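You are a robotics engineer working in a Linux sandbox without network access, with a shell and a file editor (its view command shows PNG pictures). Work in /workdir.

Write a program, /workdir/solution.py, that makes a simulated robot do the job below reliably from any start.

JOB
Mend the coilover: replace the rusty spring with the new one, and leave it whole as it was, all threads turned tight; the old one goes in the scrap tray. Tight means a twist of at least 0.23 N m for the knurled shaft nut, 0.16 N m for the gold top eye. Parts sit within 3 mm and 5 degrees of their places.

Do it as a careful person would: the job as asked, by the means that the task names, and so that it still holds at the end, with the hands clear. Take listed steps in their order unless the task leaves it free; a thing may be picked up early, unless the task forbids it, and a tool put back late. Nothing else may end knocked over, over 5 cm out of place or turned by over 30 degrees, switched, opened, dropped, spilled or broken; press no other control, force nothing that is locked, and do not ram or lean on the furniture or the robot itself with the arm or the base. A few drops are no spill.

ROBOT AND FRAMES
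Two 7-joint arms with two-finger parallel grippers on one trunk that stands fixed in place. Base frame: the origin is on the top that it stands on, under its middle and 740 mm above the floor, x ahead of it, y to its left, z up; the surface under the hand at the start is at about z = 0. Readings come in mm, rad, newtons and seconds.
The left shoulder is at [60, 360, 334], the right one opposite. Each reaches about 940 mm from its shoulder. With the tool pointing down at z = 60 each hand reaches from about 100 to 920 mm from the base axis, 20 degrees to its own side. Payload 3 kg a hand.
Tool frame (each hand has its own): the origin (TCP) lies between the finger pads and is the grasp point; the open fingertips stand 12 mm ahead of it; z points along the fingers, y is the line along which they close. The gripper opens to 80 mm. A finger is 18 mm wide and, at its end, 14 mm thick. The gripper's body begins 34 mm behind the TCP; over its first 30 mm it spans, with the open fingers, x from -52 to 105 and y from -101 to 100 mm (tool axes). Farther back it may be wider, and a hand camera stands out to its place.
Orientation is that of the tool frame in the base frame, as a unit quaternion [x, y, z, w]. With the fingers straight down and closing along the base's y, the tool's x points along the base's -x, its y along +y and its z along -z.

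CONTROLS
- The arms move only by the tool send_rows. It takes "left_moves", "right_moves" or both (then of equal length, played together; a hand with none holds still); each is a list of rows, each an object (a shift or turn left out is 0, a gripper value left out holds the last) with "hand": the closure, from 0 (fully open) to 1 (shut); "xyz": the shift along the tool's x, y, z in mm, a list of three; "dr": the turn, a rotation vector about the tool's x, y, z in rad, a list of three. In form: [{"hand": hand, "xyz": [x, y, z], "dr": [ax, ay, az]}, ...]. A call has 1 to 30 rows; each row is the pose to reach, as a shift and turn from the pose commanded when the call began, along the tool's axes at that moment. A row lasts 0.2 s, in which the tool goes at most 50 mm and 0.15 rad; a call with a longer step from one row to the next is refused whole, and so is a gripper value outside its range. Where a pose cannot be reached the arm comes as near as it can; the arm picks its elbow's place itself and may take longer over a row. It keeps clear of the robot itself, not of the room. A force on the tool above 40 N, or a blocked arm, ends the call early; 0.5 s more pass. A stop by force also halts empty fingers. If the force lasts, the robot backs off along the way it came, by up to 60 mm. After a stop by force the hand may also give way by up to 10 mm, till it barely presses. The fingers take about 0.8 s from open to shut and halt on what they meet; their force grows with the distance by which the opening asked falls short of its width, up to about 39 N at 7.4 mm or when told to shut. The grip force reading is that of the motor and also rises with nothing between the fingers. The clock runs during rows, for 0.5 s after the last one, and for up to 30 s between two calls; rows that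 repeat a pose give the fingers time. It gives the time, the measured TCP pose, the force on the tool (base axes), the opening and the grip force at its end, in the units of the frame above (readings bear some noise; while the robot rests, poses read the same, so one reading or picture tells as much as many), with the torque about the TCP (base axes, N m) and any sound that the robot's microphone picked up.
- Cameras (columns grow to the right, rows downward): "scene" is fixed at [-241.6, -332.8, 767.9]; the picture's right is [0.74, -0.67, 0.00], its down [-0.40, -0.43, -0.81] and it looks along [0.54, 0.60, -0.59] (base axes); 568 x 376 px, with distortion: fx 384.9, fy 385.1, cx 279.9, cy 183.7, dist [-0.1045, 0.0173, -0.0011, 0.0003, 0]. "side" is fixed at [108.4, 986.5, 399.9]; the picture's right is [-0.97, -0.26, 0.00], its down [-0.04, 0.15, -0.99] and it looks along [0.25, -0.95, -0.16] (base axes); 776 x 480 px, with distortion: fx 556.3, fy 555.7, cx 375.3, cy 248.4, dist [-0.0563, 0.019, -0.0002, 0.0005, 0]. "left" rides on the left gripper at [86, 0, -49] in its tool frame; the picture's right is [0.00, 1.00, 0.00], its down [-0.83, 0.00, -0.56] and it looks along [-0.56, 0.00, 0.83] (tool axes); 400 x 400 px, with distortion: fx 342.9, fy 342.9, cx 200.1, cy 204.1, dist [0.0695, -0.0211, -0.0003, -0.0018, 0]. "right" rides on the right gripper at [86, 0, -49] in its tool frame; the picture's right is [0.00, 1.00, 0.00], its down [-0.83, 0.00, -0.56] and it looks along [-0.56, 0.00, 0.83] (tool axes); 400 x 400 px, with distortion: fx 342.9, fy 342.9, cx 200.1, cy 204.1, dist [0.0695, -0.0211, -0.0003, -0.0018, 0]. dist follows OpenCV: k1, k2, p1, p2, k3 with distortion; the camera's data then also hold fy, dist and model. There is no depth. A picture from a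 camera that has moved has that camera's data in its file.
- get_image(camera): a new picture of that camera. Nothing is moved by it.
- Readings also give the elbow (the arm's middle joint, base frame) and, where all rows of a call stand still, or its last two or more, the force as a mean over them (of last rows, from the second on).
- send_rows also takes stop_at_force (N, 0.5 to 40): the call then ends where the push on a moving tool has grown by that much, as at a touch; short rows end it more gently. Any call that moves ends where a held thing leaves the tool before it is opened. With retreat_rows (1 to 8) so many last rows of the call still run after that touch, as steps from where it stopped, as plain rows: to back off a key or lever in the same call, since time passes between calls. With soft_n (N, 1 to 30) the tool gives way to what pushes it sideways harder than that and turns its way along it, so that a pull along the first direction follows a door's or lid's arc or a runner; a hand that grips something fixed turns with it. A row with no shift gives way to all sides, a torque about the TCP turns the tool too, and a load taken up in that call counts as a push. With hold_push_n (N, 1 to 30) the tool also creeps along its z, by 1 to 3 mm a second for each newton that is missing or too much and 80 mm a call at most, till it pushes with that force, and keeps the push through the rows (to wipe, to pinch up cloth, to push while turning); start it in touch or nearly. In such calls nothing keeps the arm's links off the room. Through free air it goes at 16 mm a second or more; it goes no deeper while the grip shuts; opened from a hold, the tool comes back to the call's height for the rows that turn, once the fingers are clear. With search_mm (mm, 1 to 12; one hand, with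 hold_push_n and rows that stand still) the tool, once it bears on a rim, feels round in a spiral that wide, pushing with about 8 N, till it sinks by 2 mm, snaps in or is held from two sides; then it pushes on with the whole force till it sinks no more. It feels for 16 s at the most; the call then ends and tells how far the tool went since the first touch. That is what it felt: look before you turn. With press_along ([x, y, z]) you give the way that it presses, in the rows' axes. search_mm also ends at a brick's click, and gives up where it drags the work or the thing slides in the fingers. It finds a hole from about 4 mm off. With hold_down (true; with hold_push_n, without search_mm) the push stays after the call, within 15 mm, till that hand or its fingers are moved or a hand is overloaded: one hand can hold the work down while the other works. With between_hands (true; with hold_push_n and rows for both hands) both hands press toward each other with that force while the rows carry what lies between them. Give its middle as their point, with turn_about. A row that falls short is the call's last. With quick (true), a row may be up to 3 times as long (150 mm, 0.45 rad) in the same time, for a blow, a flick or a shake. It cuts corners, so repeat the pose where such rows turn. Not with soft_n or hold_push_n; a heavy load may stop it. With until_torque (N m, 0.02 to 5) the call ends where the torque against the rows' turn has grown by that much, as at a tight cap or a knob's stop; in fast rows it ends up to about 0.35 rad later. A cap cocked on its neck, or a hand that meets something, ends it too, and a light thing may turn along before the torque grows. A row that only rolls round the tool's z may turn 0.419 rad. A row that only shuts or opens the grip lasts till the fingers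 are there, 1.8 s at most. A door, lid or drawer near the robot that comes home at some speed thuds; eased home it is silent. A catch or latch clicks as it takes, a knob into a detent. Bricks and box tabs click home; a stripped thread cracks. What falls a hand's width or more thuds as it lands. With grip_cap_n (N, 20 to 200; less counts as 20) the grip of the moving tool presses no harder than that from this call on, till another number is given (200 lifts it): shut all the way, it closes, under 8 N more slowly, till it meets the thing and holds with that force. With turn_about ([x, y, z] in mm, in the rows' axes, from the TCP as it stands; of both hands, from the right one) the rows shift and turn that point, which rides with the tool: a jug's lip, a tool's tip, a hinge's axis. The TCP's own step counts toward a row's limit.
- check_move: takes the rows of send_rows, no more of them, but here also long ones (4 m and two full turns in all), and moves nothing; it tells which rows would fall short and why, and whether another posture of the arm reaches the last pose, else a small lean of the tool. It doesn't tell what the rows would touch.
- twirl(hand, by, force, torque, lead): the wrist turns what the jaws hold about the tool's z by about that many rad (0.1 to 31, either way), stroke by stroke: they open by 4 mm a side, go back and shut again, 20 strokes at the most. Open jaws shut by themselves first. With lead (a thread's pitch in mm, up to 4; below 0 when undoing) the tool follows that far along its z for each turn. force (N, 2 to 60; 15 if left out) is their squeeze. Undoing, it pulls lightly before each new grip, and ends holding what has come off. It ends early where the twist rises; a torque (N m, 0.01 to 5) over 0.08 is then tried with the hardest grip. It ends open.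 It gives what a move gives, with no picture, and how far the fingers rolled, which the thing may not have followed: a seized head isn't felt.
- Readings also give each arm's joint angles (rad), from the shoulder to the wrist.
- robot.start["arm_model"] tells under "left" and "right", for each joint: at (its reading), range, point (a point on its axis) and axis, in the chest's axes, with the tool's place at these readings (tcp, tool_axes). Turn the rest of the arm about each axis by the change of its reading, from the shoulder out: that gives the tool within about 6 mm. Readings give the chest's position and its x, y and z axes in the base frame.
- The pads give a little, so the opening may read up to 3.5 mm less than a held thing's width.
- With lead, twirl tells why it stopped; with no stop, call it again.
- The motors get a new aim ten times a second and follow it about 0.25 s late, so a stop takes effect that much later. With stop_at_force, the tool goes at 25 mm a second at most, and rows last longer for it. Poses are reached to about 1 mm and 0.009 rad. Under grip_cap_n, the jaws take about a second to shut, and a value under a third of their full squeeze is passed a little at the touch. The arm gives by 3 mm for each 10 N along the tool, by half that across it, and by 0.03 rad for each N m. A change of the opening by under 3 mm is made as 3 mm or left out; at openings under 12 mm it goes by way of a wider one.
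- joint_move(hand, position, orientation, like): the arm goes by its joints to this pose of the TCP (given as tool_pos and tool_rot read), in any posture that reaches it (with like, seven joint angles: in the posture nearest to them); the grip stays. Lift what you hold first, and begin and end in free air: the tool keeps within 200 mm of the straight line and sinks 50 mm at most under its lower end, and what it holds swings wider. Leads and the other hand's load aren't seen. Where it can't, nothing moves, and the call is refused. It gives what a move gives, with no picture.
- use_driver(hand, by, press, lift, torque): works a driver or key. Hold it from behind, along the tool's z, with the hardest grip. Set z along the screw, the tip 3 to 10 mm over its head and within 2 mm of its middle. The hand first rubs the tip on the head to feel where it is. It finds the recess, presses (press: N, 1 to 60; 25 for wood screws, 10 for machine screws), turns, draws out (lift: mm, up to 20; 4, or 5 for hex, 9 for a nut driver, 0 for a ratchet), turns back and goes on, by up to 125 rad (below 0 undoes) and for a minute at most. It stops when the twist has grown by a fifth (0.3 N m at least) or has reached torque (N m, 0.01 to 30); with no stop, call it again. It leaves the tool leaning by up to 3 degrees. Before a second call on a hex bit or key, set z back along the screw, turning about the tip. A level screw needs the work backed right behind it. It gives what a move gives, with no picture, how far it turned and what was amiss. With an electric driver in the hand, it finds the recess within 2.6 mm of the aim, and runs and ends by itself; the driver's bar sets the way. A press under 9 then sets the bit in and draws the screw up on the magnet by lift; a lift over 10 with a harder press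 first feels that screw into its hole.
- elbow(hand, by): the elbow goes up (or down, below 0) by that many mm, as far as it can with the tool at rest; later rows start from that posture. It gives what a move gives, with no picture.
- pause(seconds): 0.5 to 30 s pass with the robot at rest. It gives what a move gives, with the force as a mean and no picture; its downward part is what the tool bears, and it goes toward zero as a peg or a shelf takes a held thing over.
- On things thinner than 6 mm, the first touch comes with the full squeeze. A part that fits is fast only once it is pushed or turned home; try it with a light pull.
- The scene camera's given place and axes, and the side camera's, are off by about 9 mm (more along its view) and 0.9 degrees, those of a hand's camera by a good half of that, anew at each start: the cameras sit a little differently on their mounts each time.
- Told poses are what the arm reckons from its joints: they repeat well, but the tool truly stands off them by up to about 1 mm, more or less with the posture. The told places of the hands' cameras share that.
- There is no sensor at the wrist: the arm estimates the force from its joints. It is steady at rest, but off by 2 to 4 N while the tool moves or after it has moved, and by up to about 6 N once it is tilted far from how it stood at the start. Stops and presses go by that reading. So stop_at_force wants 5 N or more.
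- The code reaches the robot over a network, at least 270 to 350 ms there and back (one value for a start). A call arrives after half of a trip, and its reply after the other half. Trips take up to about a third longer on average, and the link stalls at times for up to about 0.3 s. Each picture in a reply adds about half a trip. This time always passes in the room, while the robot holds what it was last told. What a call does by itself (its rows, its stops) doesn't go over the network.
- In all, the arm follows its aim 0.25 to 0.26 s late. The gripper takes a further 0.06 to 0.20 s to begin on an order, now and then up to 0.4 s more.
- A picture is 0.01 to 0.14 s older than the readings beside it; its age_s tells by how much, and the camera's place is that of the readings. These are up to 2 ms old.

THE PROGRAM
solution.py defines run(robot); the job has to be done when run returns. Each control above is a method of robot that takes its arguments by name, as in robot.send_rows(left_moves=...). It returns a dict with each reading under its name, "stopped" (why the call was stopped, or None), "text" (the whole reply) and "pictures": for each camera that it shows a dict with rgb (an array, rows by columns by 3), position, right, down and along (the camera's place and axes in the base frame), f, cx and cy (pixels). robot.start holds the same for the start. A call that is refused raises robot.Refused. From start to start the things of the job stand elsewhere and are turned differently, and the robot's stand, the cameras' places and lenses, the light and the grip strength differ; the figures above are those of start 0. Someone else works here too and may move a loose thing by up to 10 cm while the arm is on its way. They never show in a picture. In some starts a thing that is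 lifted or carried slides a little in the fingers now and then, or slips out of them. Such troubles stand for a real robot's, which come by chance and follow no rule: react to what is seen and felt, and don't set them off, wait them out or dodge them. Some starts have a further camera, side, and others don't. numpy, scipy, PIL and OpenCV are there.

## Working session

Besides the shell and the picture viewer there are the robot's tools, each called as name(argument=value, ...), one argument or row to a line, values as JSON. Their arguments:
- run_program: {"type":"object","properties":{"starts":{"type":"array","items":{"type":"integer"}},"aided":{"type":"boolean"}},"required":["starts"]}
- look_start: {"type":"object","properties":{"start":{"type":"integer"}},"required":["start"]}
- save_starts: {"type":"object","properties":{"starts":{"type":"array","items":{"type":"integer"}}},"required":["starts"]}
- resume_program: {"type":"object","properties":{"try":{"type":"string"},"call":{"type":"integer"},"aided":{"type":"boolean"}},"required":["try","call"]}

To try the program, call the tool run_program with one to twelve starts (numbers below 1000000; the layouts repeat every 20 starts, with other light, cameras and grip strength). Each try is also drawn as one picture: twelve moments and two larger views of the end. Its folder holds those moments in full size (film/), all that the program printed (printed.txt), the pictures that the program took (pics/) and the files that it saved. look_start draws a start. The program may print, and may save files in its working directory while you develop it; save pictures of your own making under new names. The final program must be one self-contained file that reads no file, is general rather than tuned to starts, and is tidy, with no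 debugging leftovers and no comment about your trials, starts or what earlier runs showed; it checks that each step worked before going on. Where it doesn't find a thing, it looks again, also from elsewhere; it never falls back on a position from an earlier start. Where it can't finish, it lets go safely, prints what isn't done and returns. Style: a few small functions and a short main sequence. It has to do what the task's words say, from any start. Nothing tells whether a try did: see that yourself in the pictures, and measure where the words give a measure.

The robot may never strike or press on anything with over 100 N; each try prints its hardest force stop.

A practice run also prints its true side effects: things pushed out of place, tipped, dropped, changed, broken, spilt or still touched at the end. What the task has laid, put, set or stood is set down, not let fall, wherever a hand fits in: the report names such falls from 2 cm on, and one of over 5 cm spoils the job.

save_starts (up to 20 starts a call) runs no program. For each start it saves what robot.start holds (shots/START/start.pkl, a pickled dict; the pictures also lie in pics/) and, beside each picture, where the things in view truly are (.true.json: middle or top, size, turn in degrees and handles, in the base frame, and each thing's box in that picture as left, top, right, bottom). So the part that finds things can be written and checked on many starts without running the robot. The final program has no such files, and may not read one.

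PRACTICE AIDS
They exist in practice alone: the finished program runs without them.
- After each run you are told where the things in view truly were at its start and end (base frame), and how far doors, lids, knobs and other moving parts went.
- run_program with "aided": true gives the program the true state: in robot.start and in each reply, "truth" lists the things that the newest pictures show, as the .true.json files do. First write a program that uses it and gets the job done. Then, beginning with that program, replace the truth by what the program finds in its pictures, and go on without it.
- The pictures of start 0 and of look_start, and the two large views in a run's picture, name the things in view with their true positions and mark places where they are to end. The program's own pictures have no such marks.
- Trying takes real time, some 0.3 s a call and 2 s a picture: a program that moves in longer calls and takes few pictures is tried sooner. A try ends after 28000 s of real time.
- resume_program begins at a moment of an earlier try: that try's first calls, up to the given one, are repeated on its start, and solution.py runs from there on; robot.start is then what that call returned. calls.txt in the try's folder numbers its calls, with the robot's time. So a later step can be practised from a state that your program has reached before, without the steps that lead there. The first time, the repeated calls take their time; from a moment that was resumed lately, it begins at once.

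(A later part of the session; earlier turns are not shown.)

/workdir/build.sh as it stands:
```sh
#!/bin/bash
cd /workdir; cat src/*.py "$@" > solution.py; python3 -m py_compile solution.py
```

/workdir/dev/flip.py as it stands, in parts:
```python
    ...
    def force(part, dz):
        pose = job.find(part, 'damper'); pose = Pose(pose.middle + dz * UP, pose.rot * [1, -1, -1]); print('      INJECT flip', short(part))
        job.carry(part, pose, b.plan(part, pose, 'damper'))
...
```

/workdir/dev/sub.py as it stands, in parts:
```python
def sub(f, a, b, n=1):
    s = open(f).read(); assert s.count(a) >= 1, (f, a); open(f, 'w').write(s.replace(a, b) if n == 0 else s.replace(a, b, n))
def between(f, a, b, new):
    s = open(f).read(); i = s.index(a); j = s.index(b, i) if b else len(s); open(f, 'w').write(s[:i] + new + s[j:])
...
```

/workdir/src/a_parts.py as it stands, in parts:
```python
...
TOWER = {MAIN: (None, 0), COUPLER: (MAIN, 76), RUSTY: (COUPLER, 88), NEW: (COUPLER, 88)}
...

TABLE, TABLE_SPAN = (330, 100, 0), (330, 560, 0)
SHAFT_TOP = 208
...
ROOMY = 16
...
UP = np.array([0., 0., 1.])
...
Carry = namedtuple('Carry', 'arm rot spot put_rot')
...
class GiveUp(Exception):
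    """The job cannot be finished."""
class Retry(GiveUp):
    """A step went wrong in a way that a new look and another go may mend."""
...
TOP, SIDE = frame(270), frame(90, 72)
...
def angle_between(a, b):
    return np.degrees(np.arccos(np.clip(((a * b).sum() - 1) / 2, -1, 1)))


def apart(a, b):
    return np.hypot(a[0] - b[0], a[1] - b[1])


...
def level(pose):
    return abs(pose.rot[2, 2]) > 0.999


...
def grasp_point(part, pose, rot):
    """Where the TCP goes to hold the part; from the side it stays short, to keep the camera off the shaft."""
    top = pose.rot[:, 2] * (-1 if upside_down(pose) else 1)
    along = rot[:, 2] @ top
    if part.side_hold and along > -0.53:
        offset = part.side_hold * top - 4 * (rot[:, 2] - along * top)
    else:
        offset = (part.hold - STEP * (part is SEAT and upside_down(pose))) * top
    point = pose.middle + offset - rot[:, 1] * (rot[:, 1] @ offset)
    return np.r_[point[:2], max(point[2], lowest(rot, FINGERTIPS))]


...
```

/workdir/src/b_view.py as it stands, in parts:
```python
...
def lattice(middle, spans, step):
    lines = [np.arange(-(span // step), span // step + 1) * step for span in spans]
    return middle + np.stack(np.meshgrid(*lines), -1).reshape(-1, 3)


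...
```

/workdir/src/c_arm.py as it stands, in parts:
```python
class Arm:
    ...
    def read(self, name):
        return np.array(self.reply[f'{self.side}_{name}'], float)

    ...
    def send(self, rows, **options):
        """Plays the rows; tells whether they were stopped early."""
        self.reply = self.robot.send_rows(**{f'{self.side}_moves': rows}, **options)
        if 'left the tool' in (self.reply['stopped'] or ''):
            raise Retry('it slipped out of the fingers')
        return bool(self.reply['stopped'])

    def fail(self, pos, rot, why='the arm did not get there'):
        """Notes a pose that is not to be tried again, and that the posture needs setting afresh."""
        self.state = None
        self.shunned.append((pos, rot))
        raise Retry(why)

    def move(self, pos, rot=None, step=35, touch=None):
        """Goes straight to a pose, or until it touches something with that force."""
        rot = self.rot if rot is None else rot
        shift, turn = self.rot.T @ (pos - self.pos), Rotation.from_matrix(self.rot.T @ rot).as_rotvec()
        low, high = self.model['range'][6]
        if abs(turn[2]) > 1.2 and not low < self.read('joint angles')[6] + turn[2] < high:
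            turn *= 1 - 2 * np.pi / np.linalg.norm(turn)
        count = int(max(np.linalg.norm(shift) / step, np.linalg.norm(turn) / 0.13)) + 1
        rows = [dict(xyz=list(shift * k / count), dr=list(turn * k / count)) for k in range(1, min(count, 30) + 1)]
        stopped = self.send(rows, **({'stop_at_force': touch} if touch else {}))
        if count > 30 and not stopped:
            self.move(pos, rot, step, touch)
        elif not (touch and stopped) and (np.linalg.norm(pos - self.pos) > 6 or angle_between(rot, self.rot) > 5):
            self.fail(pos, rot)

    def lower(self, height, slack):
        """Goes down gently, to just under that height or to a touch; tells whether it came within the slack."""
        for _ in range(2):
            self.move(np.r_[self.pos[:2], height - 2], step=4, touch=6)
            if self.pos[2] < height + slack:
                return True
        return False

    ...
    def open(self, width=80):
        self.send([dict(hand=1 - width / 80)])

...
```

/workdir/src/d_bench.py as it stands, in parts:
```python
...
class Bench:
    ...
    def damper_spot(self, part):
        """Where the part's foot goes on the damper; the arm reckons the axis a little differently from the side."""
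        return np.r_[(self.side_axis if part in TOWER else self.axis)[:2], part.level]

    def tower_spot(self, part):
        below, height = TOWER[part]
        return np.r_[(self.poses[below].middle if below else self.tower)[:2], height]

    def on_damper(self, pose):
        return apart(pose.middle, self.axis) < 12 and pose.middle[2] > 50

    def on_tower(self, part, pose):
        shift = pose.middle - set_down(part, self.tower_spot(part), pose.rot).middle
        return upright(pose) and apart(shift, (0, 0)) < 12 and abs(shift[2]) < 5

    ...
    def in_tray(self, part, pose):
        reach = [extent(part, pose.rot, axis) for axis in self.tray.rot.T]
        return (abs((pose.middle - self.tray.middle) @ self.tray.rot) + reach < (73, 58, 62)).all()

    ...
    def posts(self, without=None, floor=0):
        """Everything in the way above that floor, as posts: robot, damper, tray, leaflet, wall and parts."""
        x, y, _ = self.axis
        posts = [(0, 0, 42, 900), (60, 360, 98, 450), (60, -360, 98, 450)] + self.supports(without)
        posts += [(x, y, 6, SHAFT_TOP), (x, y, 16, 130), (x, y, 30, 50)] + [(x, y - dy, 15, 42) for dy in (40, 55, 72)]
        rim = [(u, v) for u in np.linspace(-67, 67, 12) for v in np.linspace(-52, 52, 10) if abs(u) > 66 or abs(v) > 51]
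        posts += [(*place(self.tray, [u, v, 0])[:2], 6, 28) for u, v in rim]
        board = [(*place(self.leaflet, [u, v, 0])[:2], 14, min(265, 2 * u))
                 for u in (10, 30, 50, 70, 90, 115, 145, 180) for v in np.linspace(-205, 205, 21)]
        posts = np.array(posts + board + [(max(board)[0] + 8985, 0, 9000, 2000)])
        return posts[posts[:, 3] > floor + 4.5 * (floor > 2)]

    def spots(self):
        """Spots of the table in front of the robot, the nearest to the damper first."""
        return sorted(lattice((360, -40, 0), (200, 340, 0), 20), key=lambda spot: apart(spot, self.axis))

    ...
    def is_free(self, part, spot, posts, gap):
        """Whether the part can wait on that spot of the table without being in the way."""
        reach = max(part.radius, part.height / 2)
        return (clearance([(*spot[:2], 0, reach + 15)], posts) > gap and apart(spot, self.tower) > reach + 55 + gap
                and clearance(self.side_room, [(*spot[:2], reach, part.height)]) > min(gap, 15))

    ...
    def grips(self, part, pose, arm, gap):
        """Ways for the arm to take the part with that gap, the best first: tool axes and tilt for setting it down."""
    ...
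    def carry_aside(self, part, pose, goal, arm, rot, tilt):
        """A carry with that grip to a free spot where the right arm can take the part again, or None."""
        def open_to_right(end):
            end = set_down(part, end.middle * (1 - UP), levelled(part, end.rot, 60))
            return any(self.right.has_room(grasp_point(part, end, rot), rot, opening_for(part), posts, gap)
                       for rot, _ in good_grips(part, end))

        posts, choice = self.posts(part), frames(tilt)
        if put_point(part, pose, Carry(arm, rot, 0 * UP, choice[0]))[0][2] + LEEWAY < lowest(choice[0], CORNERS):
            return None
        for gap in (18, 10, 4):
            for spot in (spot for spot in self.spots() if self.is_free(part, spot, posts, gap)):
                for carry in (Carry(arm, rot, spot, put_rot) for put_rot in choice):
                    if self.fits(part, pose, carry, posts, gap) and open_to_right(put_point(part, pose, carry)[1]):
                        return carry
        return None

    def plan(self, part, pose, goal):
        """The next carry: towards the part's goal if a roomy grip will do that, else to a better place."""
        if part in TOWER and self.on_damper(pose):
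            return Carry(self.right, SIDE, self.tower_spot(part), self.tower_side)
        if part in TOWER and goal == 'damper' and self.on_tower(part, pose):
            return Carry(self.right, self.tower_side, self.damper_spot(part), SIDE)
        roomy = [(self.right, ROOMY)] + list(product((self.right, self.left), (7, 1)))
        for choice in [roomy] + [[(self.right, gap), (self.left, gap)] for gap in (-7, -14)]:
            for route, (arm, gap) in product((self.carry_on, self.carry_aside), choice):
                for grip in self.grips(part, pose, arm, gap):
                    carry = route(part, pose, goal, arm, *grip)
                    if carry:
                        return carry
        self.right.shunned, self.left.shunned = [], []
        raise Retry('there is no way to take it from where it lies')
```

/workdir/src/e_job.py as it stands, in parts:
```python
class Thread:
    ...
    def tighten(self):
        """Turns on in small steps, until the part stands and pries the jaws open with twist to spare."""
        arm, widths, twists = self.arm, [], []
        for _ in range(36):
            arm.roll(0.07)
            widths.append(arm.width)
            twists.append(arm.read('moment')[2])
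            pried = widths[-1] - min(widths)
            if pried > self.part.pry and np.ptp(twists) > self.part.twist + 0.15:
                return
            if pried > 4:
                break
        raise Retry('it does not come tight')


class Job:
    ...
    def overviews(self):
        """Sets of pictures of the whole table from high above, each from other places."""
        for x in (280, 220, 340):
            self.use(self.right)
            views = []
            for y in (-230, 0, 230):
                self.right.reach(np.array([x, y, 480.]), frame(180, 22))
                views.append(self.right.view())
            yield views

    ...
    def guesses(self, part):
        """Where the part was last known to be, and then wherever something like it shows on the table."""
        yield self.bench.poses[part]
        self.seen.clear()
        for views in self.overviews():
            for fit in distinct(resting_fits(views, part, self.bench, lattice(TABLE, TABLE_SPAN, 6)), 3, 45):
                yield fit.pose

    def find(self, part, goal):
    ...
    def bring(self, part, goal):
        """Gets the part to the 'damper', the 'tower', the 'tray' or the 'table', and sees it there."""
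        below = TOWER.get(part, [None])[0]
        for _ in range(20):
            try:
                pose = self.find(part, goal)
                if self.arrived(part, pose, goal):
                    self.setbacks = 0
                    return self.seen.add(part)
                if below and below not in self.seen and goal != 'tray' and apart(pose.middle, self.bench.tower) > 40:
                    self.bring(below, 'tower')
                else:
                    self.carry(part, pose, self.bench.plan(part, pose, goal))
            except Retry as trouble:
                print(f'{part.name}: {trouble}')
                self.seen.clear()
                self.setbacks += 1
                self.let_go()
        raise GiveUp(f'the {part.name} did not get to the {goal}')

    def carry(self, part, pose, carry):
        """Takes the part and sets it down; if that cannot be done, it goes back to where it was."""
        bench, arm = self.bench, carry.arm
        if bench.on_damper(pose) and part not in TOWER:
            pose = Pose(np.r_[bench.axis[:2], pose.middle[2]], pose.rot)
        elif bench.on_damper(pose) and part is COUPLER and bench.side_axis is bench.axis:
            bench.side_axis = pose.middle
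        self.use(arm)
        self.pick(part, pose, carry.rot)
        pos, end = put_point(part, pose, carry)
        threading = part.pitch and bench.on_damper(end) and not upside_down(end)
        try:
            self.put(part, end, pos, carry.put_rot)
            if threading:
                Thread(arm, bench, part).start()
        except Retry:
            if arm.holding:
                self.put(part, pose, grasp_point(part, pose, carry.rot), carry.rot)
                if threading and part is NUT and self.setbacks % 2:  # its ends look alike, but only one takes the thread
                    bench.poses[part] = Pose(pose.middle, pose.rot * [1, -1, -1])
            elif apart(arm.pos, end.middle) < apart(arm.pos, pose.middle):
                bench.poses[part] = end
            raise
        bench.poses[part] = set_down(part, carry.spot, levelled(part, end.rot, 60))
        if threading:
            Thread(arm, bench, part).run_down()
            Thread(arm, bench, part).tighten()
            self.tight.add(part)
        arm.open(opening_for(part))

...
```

```bash
cd /workdir && ls dev runs | tr '\n' ' ' && cat dev/t_plan.py dev/t_drop.py dev/drop.py dev/log.py dev/sub.py dev/show.sh
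```

```text
dev: aid0.py aid1.py base.py cams.pkl drop.py e1.py e10.py e11.py e12.py e13.py e14.py e15.py e16.py e2.py e20.py e3.py e4.py e5.py e6.py e7.py e8.py e9.py flip.py k1.py k2.py kin.py log.py mont.py show.sh stats.py sub.py t_bad.py t_bundle.py t_calib.py t_chk.py t_col.py t_d1.py t_d2.py t_d3.py t_d4.py t_drop.py t_fallen.py t_flip.py t_loc.py t_ortho.py t_ortho2.py t_over.py t_over2.py t_plan.py t_rh.py t_search.py t_self.py t_show.py t_slide.py t_survey.py t_wall.py t_why.py trace.py tv.py vis.py x1.py x2.py x3.py  runs: 002_start0 003_start0 004_start0 005_start0 006_start0 007_start0 008_start0 009_start11 009_start12 009_start13 009_start17 009_start2 009_start4 009_start5 009_start8 010_start25 010_start32 010_start45 010_start5 010_start52 010_start65 011_start5 012_start0 013_start0 014_start0 015_start0 016_start0 017_start0 018_start0 019_start103 019_start110 019_start114 019_start116 020_start114 020_start116 020_start5 021_start103 021_start114 021_start116 021_start5 022_start103 023_start103 024_start200 024_start201 024_start202 024_start203 024_start204 024_start205 024_start206 024_start207 024_start208 024_start209 024_start210 024_start211 025_start0 026_start0 027_start200 027_start201 027_start203 028_start201 029_start201 030_start201 031_start201 032_start201 033_start201 034_start204 034_start205 034_start207 034_start209 034_start210 034_start216 035_start205 036_start202 036_start206 036_start208 036_start211 036_start213 036_start214 037_start202 037_start208 037_start216 038_start208 038_start216 038_start219 039_start202 039_start206 039_start208 039_start211 039_start213 039_start214 from tv import *
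np.set_printoptions(precision=0)
class Rb: pass
def bench(i):
    T = layout(i); r = Rb(); r.start = pickle.load(open(f'/workdir/shots/{i}/start.pkl', 'rb'))
    ax = np.r_[T['gold top eye']['centre'][:2], 0]
    lf = T.get('leaflet', dict(centre=[ax[0] + 270, ax[1] + 100], yaw=-90)); h = attitude(lf['yaw'] + 90)
    R, L = Arm(r, 'right'), Arm(r, 'left'); b = Bench(R, L, ax, Pose(np.r_[T['scrap']['top'][:2], 0], attitude(T['scrap']['yaw'])), Pose(np.r_[lf['centre'][:2], 0] - 96 * h[:, 0], h))
    b.poses[NEW] = Pose(np.r_[T['new spring']['centre'][:2], 13], np.eye(3))
    return b, R, L
def desc(rot): return '%d/%d' % (round(np.degrees(np.arctan2(-rot[0, 1], rot[1, 1])) + 180) % 360, round(np.degrees(np.arctan2(rot[2, 0], -rot[2, 2]))))
def sim(b, R, L, p, goal):
    out = ''
    for k in range(6):
        pose = b.poses[p]
        if k and {'table': level(pose), 'tower': p in TOWER and b.on_tower(p, pose), 'tray': b.in_tray(p, pose), 'damper': b.on_damper(pose) and upright(pose)}[goal]: return out
        c = b.plan(p, pose, goal); pos, end = put_point(p, pose, c)
        b.poses[p] = set_down(p, c.spot, levelled(p, end.rot, 60)); out += f' {c.arm.side[0]}{desc(c.rot)}>{desc(c.put_rot)}'
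    return out + ' LOOP'
STEPS = [(p, 'table') for p in (EYE, NUT, PERCH, WASHER, SEAT)] + [(p, 'tower') for p in (MAIN, COUPLER, RUSTY)] + [(RUSTY, 'tray')] + [(p, 'damper') for p in (NEW, COUPLER, MAIN, SEAT, WASHER, PERCH, NUT, EYE)]
if __name__ == '__main__':
  for i in range(20):
    t = time.time(); b, R, L = bench(i)
    try:
        b.plan_tower(); out = [sim(b, R, L, p, g) for p, g in STEPS]
        print(i, b.axis[:2], 'tower', b.tower[:2], desc(b.tower_side), ''.join(o.split('>')[1] + ' ' for o in out[:5]), '|', out[8], '|', out[9], '|', out[-1], '%.1fs' % (time.time() - t))
    except GiveUp as e: print(i, e)
from t_plan import *
import copy
rng = np.random.default_rng(int(sys.argv[1])); N = 0; bad = 0
for i in [int(a) for a in sys.argv[2:]]:
    b, R, L = bench(i); b.plan_tower()
    for p, g in STEPS:
        if rng.random() < 0.35:
            saved = dict(b.poses); src = b.poses[p].middle
            rs = rests(p); rot = rs[rng.integers(len(rs))] if rng.random() < (0.7 if p.height > 20 else 0) else rs[rng.integers(1 + (p in (PERCH, SEAT)))]
            while True:
                c = (src if rng.random() < .5 else b.axis) + np.r_[rng.normal(size=2) * 70, 0]; spot = b.surface(p, c[None])[0]
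                po = b.posts(p); pose = set_down(p, spot, rot)
                if spot[2] < 10 and clearance([(*spot[:2], 9, p.radius * 0.9 if level(pose) else np.hypot(p.radius, p.height / 2) * .75)], po[po[:, 3] > 10]) > -p.radius * 0.0 and clearance([(*spot[:2], 0, p.radius)], po[po[:, 3] > 10]) > 0: break
            b.poses[p] = pose; t = time.time(); N += 1
            try: o = sim(b, R, L, p, g)
            except GiveUp as e: o = ' GIVEUP'
            bad += 'LOOP' in o or 'GIVE' in o
            print(i, p.name.split()[-1][:5], p.colour, g, pose.middle - b.axis, 'tilt %d' % tilt_of(rot[:, 2]), o, '%.0fs' % (time.time() - t), flush=True)
            b.poses = saved
        sim(b, R, L, p, g)
print(N, 'bad', bad)

_rng = []; DROPS = []; LEFT = [None]
_put0 = Job.put
def put_drop(self, part, end, pos, rot):
    if not _rng: _rng.append(np.random.default_rng(int(abs(self.right.camera_error[0]) * 1e6)))
    r = _rng[0]
    if r.random() < P_DROP.get(short(part), P_DROP['*']) and DROPS.count(part) < 2:
        LEFT[0] = [r.uniform(5, 200) if self.arm.pos[2] > 215 else r.uniform(40, 300), part]
    try: return _put0(self, part, end, pos, rot)
    finally: LEFT[0] = None
Job.put = put_drop
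_send1 = Arm.send
def send_drop(self, rows, **o):
    if LEFT[0] and not o and 'xyz' in rows[0]:
        d = np.linalg.norm([r['xyz'] for r in rows], axis=1); k = int(np.searchsorted(d, LEFT[0][0])); part = LEFT[0][1]
        if k < len(rows):
            LEFT[0] = None; DROPS.append(part)
            rows = rows[:k] + [dict(r, hand=max(0, 1 - (self.width + 14) / 80)) for r in rows[k:k + 3]]
            self.reply = self.robot.send_rows(**{self.side + '_moves': rows}); print('      INJECT', short(part), self.pos, _tru(self, part))
            raise Retry('it slipped out of the fingers')
        LEFT[0][0] -= d[-1]
    return _send1(self, rows, **o)
Arm.send = send_drop
P_DROP = {'*': 0.4}

import json, os, sys, pickle, time, traceback
np.set_printoptions(precision=1, suppress=True, linewidth=200)
_out = sys.stdout; sys.stdout = open('log.txt', 'w', buffering=1)
TRUTH = {}; TAG = ['survey']; JOB = []
def dump(d):
    with open('looks.pkl', 'ab') as f: pickle.dump(d, f)
def _view(arm):
    r = arm.robot.get_image(camera=arm.side)
    T = {t['name']: t for t in r.get('truth', [])}; TRUTH.update(T)
    pic = dict(r['pictures'][arm.side]); pic['rgb'] = cv2.imencode('.png', pic['rgb'])[1]
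    b = JOB[0].bench if JOB else None
    st = b and dict(axis=b.axis, side_axis=b.side_axis, tray=tuple(b.tray), leaflet=tuple(b.leaflet), tower=b.tower, tower_side=b.tower_side, side_room=b.side_room, poses={p.name: tuple(q) for p, q in b.poses.items()})
    dump(dict(tag=TAG[0], guess=TAG[1:], pic=pic, truth=T, pos=arm.pos, rot=arm.rot, side=arm.side, err=arm.camera_error, clock=arm.reply['clock'], bench=st))
    return View(r['pictures'][arm.side], arm.camera_error)
Arm.view = _view
def desc(rot): return '%d/%d' % (round(np.degrees(np.arctan2(-rot[0, 1], rot[1, 1])) + 180) % 360, round(np.degrees(np.arctan2(rot[2, 0], -rot[2, 2]))))
def short(part): return part.name.split()[-1] if 'spring' != part.name.split()[-1] else part.name.split()[-2]
def _st(a): return 't%d %s%s %s w%.1f F%s' % (a.reply['clock'], a.side[0], desc(a.rot), a.pos, a.width, a.read('wrist_force'))
def _tru(arm, part): return [(t['centre'], t['yaw'], t['tilt']) for t in arm.reply.get('truth', []) if t['name'] == part.name]
def _wrap(cls, name, show):
    f = getattr(cls, name)
    def g(self, *a, **k):
        try: r = f(self, *a, **k)
        except GiveUp as e:
            show(self, a, 'RAISED %s' % e); raise
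        show(self, a, r); return r
    setattr(cls, name, g)
_init = Job.__init__
def init(self, robot): _init(self, robot); JOB.append(self)
Job.__init__ = init
_look = Job.look
def look(self, part, guess, goal):
    TRUTH.pop(part.name, None); TAG[:] = ['look ' + part.name, tuple(guess)]
    try: return _look(self, part, guess, goal)
    finally: TAG[:] = ['search ' + part.name]
Job.look = look
_locate = locate
def locate(views, part, guess, bench):
    fit = _locate(views, part, guess, bench); t = TRUTH.get(part.name); p = fit.pose
    tilt = tilt_of(p.rot[:, 2]); tilt = min(tilt, 180 - tilt) if part is NUT else tilt; err = p.middle - t['centre'] if t else None
    tt = t and (t['tilt'] if part in (EYE, PERCH, SEAT) else min(t['tilt'], 180 - t['tilt']))
    bad = fit.score > GOOD_FIT and (t and (abs(err).max() > 3 or abs(tilt - tt) > 8)) or t and fit.score <= GOOD_FIT
    print('look', short(part), 't%d' % JOB[0].arm.reply['clock'], JOB[0].arm.side[0] + desc(JOB[0].arm.rot), '%.2f' % fit.score, p.middle, 'tilt %d' % tilt, 'err', err, t and 'tt %d' % t['tilt'],
          'dh %d' % ((heading_of(p.rot[:, 0]) - t['yaw'] + 90) % 180 - 90) if t and part is EYE else '', 'BAD' if bad else '')
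    return fit
_wrap(Bench, 'plan', lambda b, a, r: print('  plan', short(a[0]), a[2], r if isinstance(r, str) else f'{r.arm.side[0]}{desc(r.rot)} > {r.spot} {desc(r.put_rot)}'))
for _n in ('pick', 'put'):
    _wrap(Job, _n, lambda j, a, r, n=_n: print('  ', n, r or '', _st(j.arm), _tru(j.arm, a[0])))
for _n in ('undo', 'start', 'run_down', 'tighten'):
    _wrap(Thread, _n, lambda j, a, r, n=_n: print('  ', n, r or '', _st(j.arm), 'M', round(j.arm.read('moment')[2], 2), _tru(j.arm, j.part), 'axis', j.bench.axis[:2]))
_send = Arm.send
def send(self, rows, **o):
    try: return _send(self, rows, **o)
    finally:
        st = self.reply['stopped']; snd = [l[:90] for l in self.reply['text'].split('\n') if 'sound' in l or 'heard' in l]
        if snd or (st and 'as much as was asked' not in st): print('      STOP t%d' % self.reply['clock'], self.pos, (st or '')[:110], snd)
Arm.send = send
_fail = Arm.fail
def fail(self, pos, rot, *why):
    if not why: print('      FAIL', pos, desc(rot), 'at', _st(self), self.read('joint angles'), str(sys.exc_info()[1])[:200])
    _fail(self, pos, rot, *why)
Arm.fail = fail
_roll = Arm.roll
def roll(self, angle, *a, **k):
    r = _roll(self, angle, *a, **k)
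    if angle == 0.07: print('%s:%.1f:%.2f' % (desc(self.rot)[:-2], self.width, self.read('moment')[2]), end=' ')
    return r
Arm.roll = roll
_survey = Job.survey
def survey(self):
    _survey(self); b = self.bench; g = lambda n, k='centre': np.array(TRUTH.get(n, {}).get(k, [0, 0])[:2])
    print('survey t%d' % self.arm.reply['clock'], b.axis[:2], 'err', b.axis[:2] - g('gold top eye'), 'tray', b.tray.middle[:2] - g('scrap tray'), 'new', b.poses[NEW].middle[:2] - g('new spring'), 'leaf', place(b.leaflet, [96, 0, 0])[:2] - g('leaflet'), 'tower', b.tower[:2], desc(b.tower_side), 'cam', self.right.camera_error[:3], np.degrees(self.right.camera_error[3:]))
Job.survey = survey
_run = run
def run(robot):
    try: _run(robot)
    except Exception:
        traceback.print_exc(file=sys.stdout); print('CRASH', traceback.format_exc()[-200:], file=_out)
    L = open('log.txt').read(); print('cpu %d' % time.process_time(), 'slips', L.count('left the tool'), 'BAD', L.count('BAD'), 'FAIL', L.count('FAIL'), L.strip().split('\n')[-1][:100], file=_out)
_jm = Arm.joint_move
def jm(self, pos, rot, joints):
    ok = _jm(self, pos, rot, joints)
    if not ok or self.reply['stopped']: print('      JOINT', ok, pos, desc(rot), 'from', desc(self.rot), (self.reply['stopped'] or '')[:80])
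    return ok
Arm.joint_move = jm
def sub(f, a, b, n=1):
    s = open(f).read(); assert s.count(a) >= 1, (f, a); open(f, 'w').write(s.replace(a, b) if n == 0 else s.replace(a, b, n))
def between(f, a, b, new):
    s = open(f).read(); i = s.index(a); j = s.index(b, i) if b else len(s); open(f, 'w').write(s[:i] + new + s[j:])
A, B, C, D, J = ('/workdir/src/%s.py' % n for n in ('a_parts', 'b_view', 'c_arm', 'd_bench', 'e_job'))
#!/bin/bash
# show.sh RUN N LINES [WIDTH]: condensed log from the n-th INJECT
awk -v n=$2 '/INJECT|left the tool/{c++} c>=n' /workdir/runs/$1/log.txt | grep -v "^[a-z ]*: \|sank and\|^  File\|^    [a-z_~^]" | sed 's/ F\[[^]]*\]//; s/\.0,/,/g; s/\.0\]/]/g; s/  */ /g; s/\[ /[/g; s/ \]/]/g; s/stopped in row//' | cut -c1-${4:-135} | head -$3
```

View /workdir/start0/pics/000_scene.png

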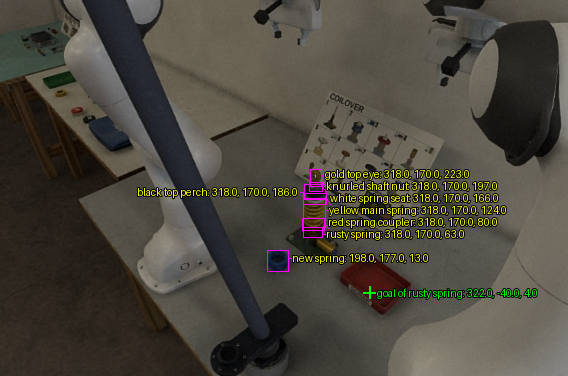

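```bash
cd /workdir && cp -r src src_v3 && cat > /tmp/e.py <<'EOF'
exec(open('dev/sub.py').read())
# a: wider search
sub(A, "TABLE, TABLE_SPAN = (330, 100, 0), (330, 560, 0)", "TABLE, TABLE_SPAN, ROLLING_SPAN = (330, 100, 0), (330, 560, 0), (460, 720, 0)")
sub(J, "lattice(TABLE, TABLE_SPAN, 6)", "lattice(TABLE, ROLLING_SPAN, 6)")
sub(J, "for x in (280, 220, 340):", "for x in (280, 420, 220, 340):")
# b: ring gripped by its ends
sub(A, "    point = pose.middle + offset - rot[:, 1] * (rot[:, 1] @ offset)\n",
       "    point = pose.middle + offset - rot[:, 1] * (rot[:, 1] @ offset) + part.bore * abs(rot[:, 1] @ top) * UP * (not level(pose))\n")
# e: no endless move
between(C, "    def move(self", "    def lower(", '''    def rows_to(self, pos, rot, step):
        """Rows along the straight way to a pose, turning the way round that the wrist allows."""
        shift, turn = self.rot.T @ (pos - self.pos), Rotation.from_matrix(self.rot.T @ rot).as_rotvec()
        low, high = self.model['range'][6]
        if abs(turn[2]) > 1.2 and not low < self.read('joint angles')[6] + turn[2] < high:
            turn *= 1 - 2 * np.pi / np.linalg.norm(turn)
        count = int(max(np.linalg.norm(shift) / step, np.linalg.norm(turn) / 0.13)) + 1
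        return [dict(xyz=list(shift * k / count), dr=list(turn * k / count)) for k in range(1, count + 1)]

    def move(self, pos, rot=None, step=35, touch=None):
        """Goes straight to a pose, or until it touches something with that force."""
        rot = self.rot if rot is None else rot
        for _ in range(4):
            rows = self.rows_to(pos, rot, step)
            stopped = self.send(rows[:30], **({'stop_at_force': touch} if touch else {}))
            if stopped or len(rows) <= 30:
                break
        if not (touch and stopped) and (np.linalg.norm(pos - self.pos) > 6 or angle_between(rot, self.rot) > 5):
            self.fail(pos, rot)

''')
# f
sub(D, "max(board)[0] + 8985", "max(board)[0] + 9005")
# c
sub(D, '''        for gap in (18, 10, 4):
            for spot in (spot for spot in self.spots() if self.is_free(part, spot, posts, gap)):
''', '''        for space, gap in ((50, 18), (30, 18), (18, 18), (10, 10), (4, 4)):
            for spot in (spot for spot in self.spots() if self.is_free(part, spot, posts, space)):
''')
# d
between(D, "    def plan(self, part, pose, goal):", None, '''    def plan(self, part, pose, goal, gaps=(ROOMY, 7, 1)):
        """The next carry with one of these gaps: towards the part's goal, or else to a better place; or None."""
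        if part in TOWER and self.on_damper(pose):
            return Carry(self.right, SIDE, self.tower_spot(part), self.tower_side)
        if part in TOWER and goal == 'damper' and self.on_tower(part, pose):
            return Carry(self.right, self.tower_side, self.damper_spot(part), SIDE)
        ways = [(arm, gap) for arm, gap in product((self.right, self.left), gaps) if arm is self.right or gap < ROOMY]
        carries = (route(part, pose, goal, arm, *grip) for route, (arm, gap) in product((self.carry_on, self.carry_aside), ways)
                   for grip in self.grips(part, pose, arm, gap))
        return next(filter(None, carries), None)

    def neighbours(self, part):
        """The loose parts round that one, the topmost first."""
        near = [other for other, pose in self.poses.items() if other is not part and not self.on_damper(pose)
                and not self.in_tray(other, pose) and apart(pose.middle, self.poses[part].middle) < 130]
        return sorted(near, key=lambda other: -self.poses[other].middle[2])
''')
sub(J, "        for _ in range(20):\n            try:", "        for _ in range(36):\n            try:")
sub(J, '''                else:
                    self.carry(part, pose, self.bench.plan(part, pose, goal))
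''', '''                elif not self.carry(part, pose, self.bench.plan(part, pose, goal)):
                    self.free(part)
''')
sub(J, '''    def carry(self, part, pose, carry):
        """Takes the part and sets it down; if that cannot be done, it goes back to where it was."""
        bench, arm = self.bench, carry.arm
''', '''    def set_aside(self, part, *gaps):
        pose = self.find(part, 'table')
        return self.carry(part, pose, self.bench.plan(part, pose, 'table', *gaps))

    def free(self, part):
        """Gets out a part that is hemmed in: by moving its neighbours, or else by easing the fingers in beside it."""
        self.seen.clear()
        if not (any(self.set_aside(other) and self.set_aside(part) for other in self.bench.neighbours(part))
                or self.set_aside(part, [-7]) or self.set_aside(part, [-14])):
            self.right.shunned, self.left.shunned = [], []
            raise Retry('there is no way to take it from where it lies')

    def carry(self, part, pose, carry):
        """Takes the part and sets it down; if that cannot be done, it goes back to where it was."""
        bench, arm = self.bench, carry.arm
''')
EOF
python3 /tmp/e.py && grep -n "def bring" -A48 src/e_job.py
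```

```text
186:    def bring(self, part, goal):
187-        """Gets the part to the 'damper', the 'tower', the 'tray' or the 'table', and sees it there."""
188-        below = TOWER.get(part, [None])[0]
189-        for _ in range(36):
190-            try:
191-                pose = self.find(part, goal)
192-                if self.arrived(part, pose, goal):
193-                    self.setbacks = 0
194-                    return self.seen.add(part)
195-                if below and below not in self.seen and goal != 'tray' and apart(pose.middle, self.bench.tower) > 40:
196-                    self.bring(below, 'tower')
197-                elif not self.carry(part, pose, self.bench.plan(part, pose, goal)):
198-                    self.free(part)
199-            except Retry as trouble:
200-                print(f'{part.name}: {trouble}')
201-                self.seen.clear()
202-                self.setbacks += 1
203-                self.let_go()
204-        raise GiveUp(f'the {part.name} did not get to the {goal}')
205-
206-    def set_aside(self, part, *gaps):
207-        pose = self.find(part, 'table')
208-        return self.carry(part, pose, self.bench.plan(part, pose, 'table', *gaps))
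209-
210-    def free(self, part):
211-        """Gets out a part that is hemmed in: by moving its neighbours, or else by easing the fingers in beside it."""
212-        self.seen.clear()
213-        if not (any(self.set_aside(other) and self.set_aside(part) for other in self.bench.neighbours(part))
214-                or self.set_aside(part, [-7]) or self.set_aside(part, [-14])):
215-            self.right.shunned, self.left.shunned = [], []
216-            raise Retry('there is no way to take it from where it lies')
217-
218-    def carry(self, part, pose, carry):
219-        """Takes the part and sets it down; if that cannot be done, it goes back to where it was."""
220-        bench, arm = self.bench, carry.arm
221-        if bench.on_damper(pose) and part not in TOWER:
222-            pose = Pose(np.r_[bench.axis[:2], pose.middle[2]], pose.rot)
223-        elif bench.on_damper(pose) and part is COUPLER and bench.side_axis is bench.axis:
224-            bench.side_axis = pose.middle
225-        self.use(arm)
226-        self.pick(part, pose, carry.rot)
227-        pos, end = put_point(part, pose, carry)
228-        threading = part.pitch and bench.on_damper(end) and not upside_down(end)
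229-        try:
230-            self.put(part, end, pos, carry.put_rot)
231-            if threading:
232-                Thread(arm, bench, part).start()
233-        except Retry:
234-            if arm.holding:
```

```bash
cd /workdir && cat > /tmp/e.py <<'EOF'
exec(open('dev/sub.py').read())
sub(J, "elif not self.carry(part, pose, self.bench.plan(part, pose, goal)):", "elif not self.advance(part, pose, goal):")
between(J, "    def set_aside(", "    def free(", '''    def advance(self, part, pose, goal, *gaps):
        """Makes the next carry towards the goal; tells whether there was one to make."""
        carry = self.bench.plan(part, pose, goal, *gaps)
        if carry:
            self.carry(part, pose, carry)
        return bool(carry)

    def set_aside(self, part, *gaps):
        return self.advance(part, self.find(part, 'table'), 'table', *gaps)

''')
sub('dev/log.py', "r if isinstance(r, str) else", "a[3:], r if r is None or isinstance(r, str) else")
sub('dev/t_plan.py', "c = b.plan(p, pose, goal); pos", "c = b.plan(p, pose, goal)\n        if not c: raise GiveUp('none')\n        pos")
EOF
python3 /tmp/e.py && ./build.sh && cat dev/tv.py | head -30 && cd dev && time python3 t_plan.py
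```

```text
from vis import *
import json, warnings
warnings.simplefilter('ignore')
exec(src('a_parts', 'b_view', 'c_arm', 'd_bench', 'e_job'))
np.set_printoptions(precision=1, suppress=True, linewidth=220)
PARTS = {p.name: p for p in (EYE, NUT, PERCH, WASHER, SEAT, MAIN, COUPLER, RUSTY, NEW)}
def layout(i):
    T = {}
    for f in glob.glob(f'/workdir/shots/{i}/pics/*.true.json'):
        for t in json.load(open(f))['things']: T.setdefault(t['name'], t)
    return T
def draw(v, items, k=1.0, half=None):
    im = np.clip(v.picture['rgb'][..., ::-1] * (115 / np.median(v.picture['rgb'])), 0, 255).astype(np.uint8)
    im = cv2.resize(im, None, fx=k, fy=k, interpolation=cv2.INTER_CUBIC)
    for sh, pose in items:
        e = turned(sh.edges, pose.rot, pose.middle); s = v.origin - e[:, 0]
        for q in v.project(e[np.maximum((s * e[:, 2]).sum(1), (s * e[:, 3]).sum(1)) > 0, 0]): cv2.circle(im, tuple(int(round(((c + .5) * k - .5) * 8)) for c in q), 6, (0, 255, 0), -1, cv2.LINE_AA, 3)
    if half:
        c = np.clip(v.project(items[0][1].middle) * k, half, 400 * k - half).astype(int); im = im[c[1] - half:c[1] + half, c[0] - half:c[0] + half].copy()
    return im
def sheet(ims, cols):
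    while len(ims) % cols: ims.append(np.zeros_like(ims[0]))
    cv2.imwrite('/workdir/m.png', np.vstack([np.hstack(ims[k:k + cols]) for k in range(0, len(ims), cols)]))
def calib(V, ax, fixed=False):
    sh = shape_of(PERCH); axis = ax
    def misses(g):
        for v in V: v.mount(g[:6])
        off = [(np.r_[g[6:], (PERCH.level + 6)] - v.origin) @ v.axes - q for v, q in zip(V, seen)]
        return np.r_[np.ravel([d - 0.95 * q * (d @ q) / (q @ q) for d, q in zip(off, seen)]), g[:3] / 15, g[3:6] / 0.03, (g[6:] - ax[:2]) * (3 if fixed else 0)]
    for span in ((24, 24, 9), (3, 3, 3)):
0 [318. 170.] tower [460 -20] 120/72 270/0 270/0 270/0 300/0 270/0  |  r270/0>210/0 |  r315/0>270/0 r120/72>90/72 |  r270/0>270/0 8.5s
1 [268.  70.] tower [ 440 -120] 120/72 300/0 270/0 195/0 195/0 315/0  |  r0/20>195/20 |  r240/0>270/0 r120/72>90/72 |  r300/0>270/0 8.4s
2 [368. -30.] tower [220 100] 90/72 285/0 270/0 270/0 270/0 270/0  |  r270/0>210/0 |  r270/0>270/0 r90/72>90/72 |  r285/0>270/0 8.4s
3 [268. 170.] tower [ 420 -160] 90/72 270/0 300/0 195/0 270/0 270/0  |  r270/0>300/0 |  r330/0>270/0 r90/72>90/72 |  r270/0>270/0 29.8s
4 [368.  70.] tower [220 100] 90/72 270/0 240/0 285/0 270/0 270/0  |  r270/0>240/0 |  r285/0>270/0 r90/72>90/72 |  r270/0>270/0 0.8s
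5 [368. 120.] tower [220 120] 90/72 300/0 240/0 270/0 60/0 195/0  |  r270/0>180/0 |  r270/0>270/0 r90/72>90/72 |  r300/0>270/0 18.5s
6 [318. 170.] tower [180 160] 90/72 285/0 270/0 120/0 270/0 300/0  |  r270/0>225/0 |  r0/20>270/20 r90/72>90/72 |  r285/0>270/0 0.4s
7 [368. 220.] tower [220 220] 90/72 270/0 300/0 270/0 270/0 270/0  |  r285/0>300/0 |  r90/20>210/20 r90/72>90/72 |  r270/0>270/0 10.5s
8 [318. 120.] tower [180 120] 90/72 270/0 330/0 270/0 300/0 270/0  |  r270/0>210/0 |  r270/20>270/20 r90/72>90/72 |  r270/0>270/0 5.4s
9 [318.  70.] tower [ 540 -120] 60/72 270/0 240/0 270/0 270/0 270/0  |  r90/20>255/20 |  r195/0>270/0 r60/72>90/72 |  r270/0>270/0 8.3s
10 [268. 120.] tower [420  40] 90/72 270/0 330/0 270/0 270/0 270/0  |  r0/35>195/35 |  r285/0>270/0 r90/72>90/72 |  r270/0>270/0 4.0s
11 [368. 120.] tower [220 120] 90/72 270/0 285/0 270/0 270/0 270/0  |  r270/0>300/0 |  r270/0>270/0 r90/72>90/72 |  r270/0>270/0 5.1s
12 [318.  20.] tower [480 -20] 90/72 300/0 270/0 270/0 195/0 270/0  |  r90/20>150/20 |  r270/0>270/0 r90/72>90/72 |  r300/0>270/0 0.9s
13 [368.  20.] tower [200  60] 105/72 270/0 225/0 270/0 270/0 270/0  |  r270/0>210/0 |  r255/20>270/20 r105/72>90/72 |  r270/0>270/0 4.8s
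14 [268.  20.] tower [ 540 -380] 60/72 270/0 300/0 165/0 180/0 180/0  |  r195/0>15/0 |  r270/0>195/0 r60/72>90/72 |  r270/0>270/0 18.7s
15 [318.  70.] tower [ 560 -140] 105/72 285/0 270/0 270/0 270/0 270/0  |  r270/0>300/0 |  r285/0>270/0 r105/72>90/72 |  r285/0>270/0 10.5s
16 [218.  70.] tower [400 -20] 120/72 270/0 270/0 300/0 315/0 270/0  |  r0/20>240/20 |  l120/50>165/50 r195/50>0/50 r120/72>90/72 |  r270/0>270/0 16.2s
17 [368.  70.] tower [220 100] 90/72 270/0 285/0 300/0 270/0 315/0  |  r270/0>225/0 |  r270/20>270/20 r90/72>90/72 |  r270/0>270/0 9.9s
18 [368.  70.] tower [220 100] 90/72 270/0 270/0 300/0 270/0 45/0  |  r270/0>315/0 |  r285/35>270/35 r90/72>90/72 |  r270/0>270/0 9.2s
19 [268.  70.] tower [420  60] 90/72 270/0 240/0 300/0 270/0 270/0  |  r150/35>225/35 |  r270/20>0/20 r90/72>90/72 |  r270/0>270/0 1.1s
real	3m0.090s
user	2m59.080s
sys	0m0.192s
```

```bash
cd /workdir && ./build.sh dev/log.py
```

```text
(no output)
```

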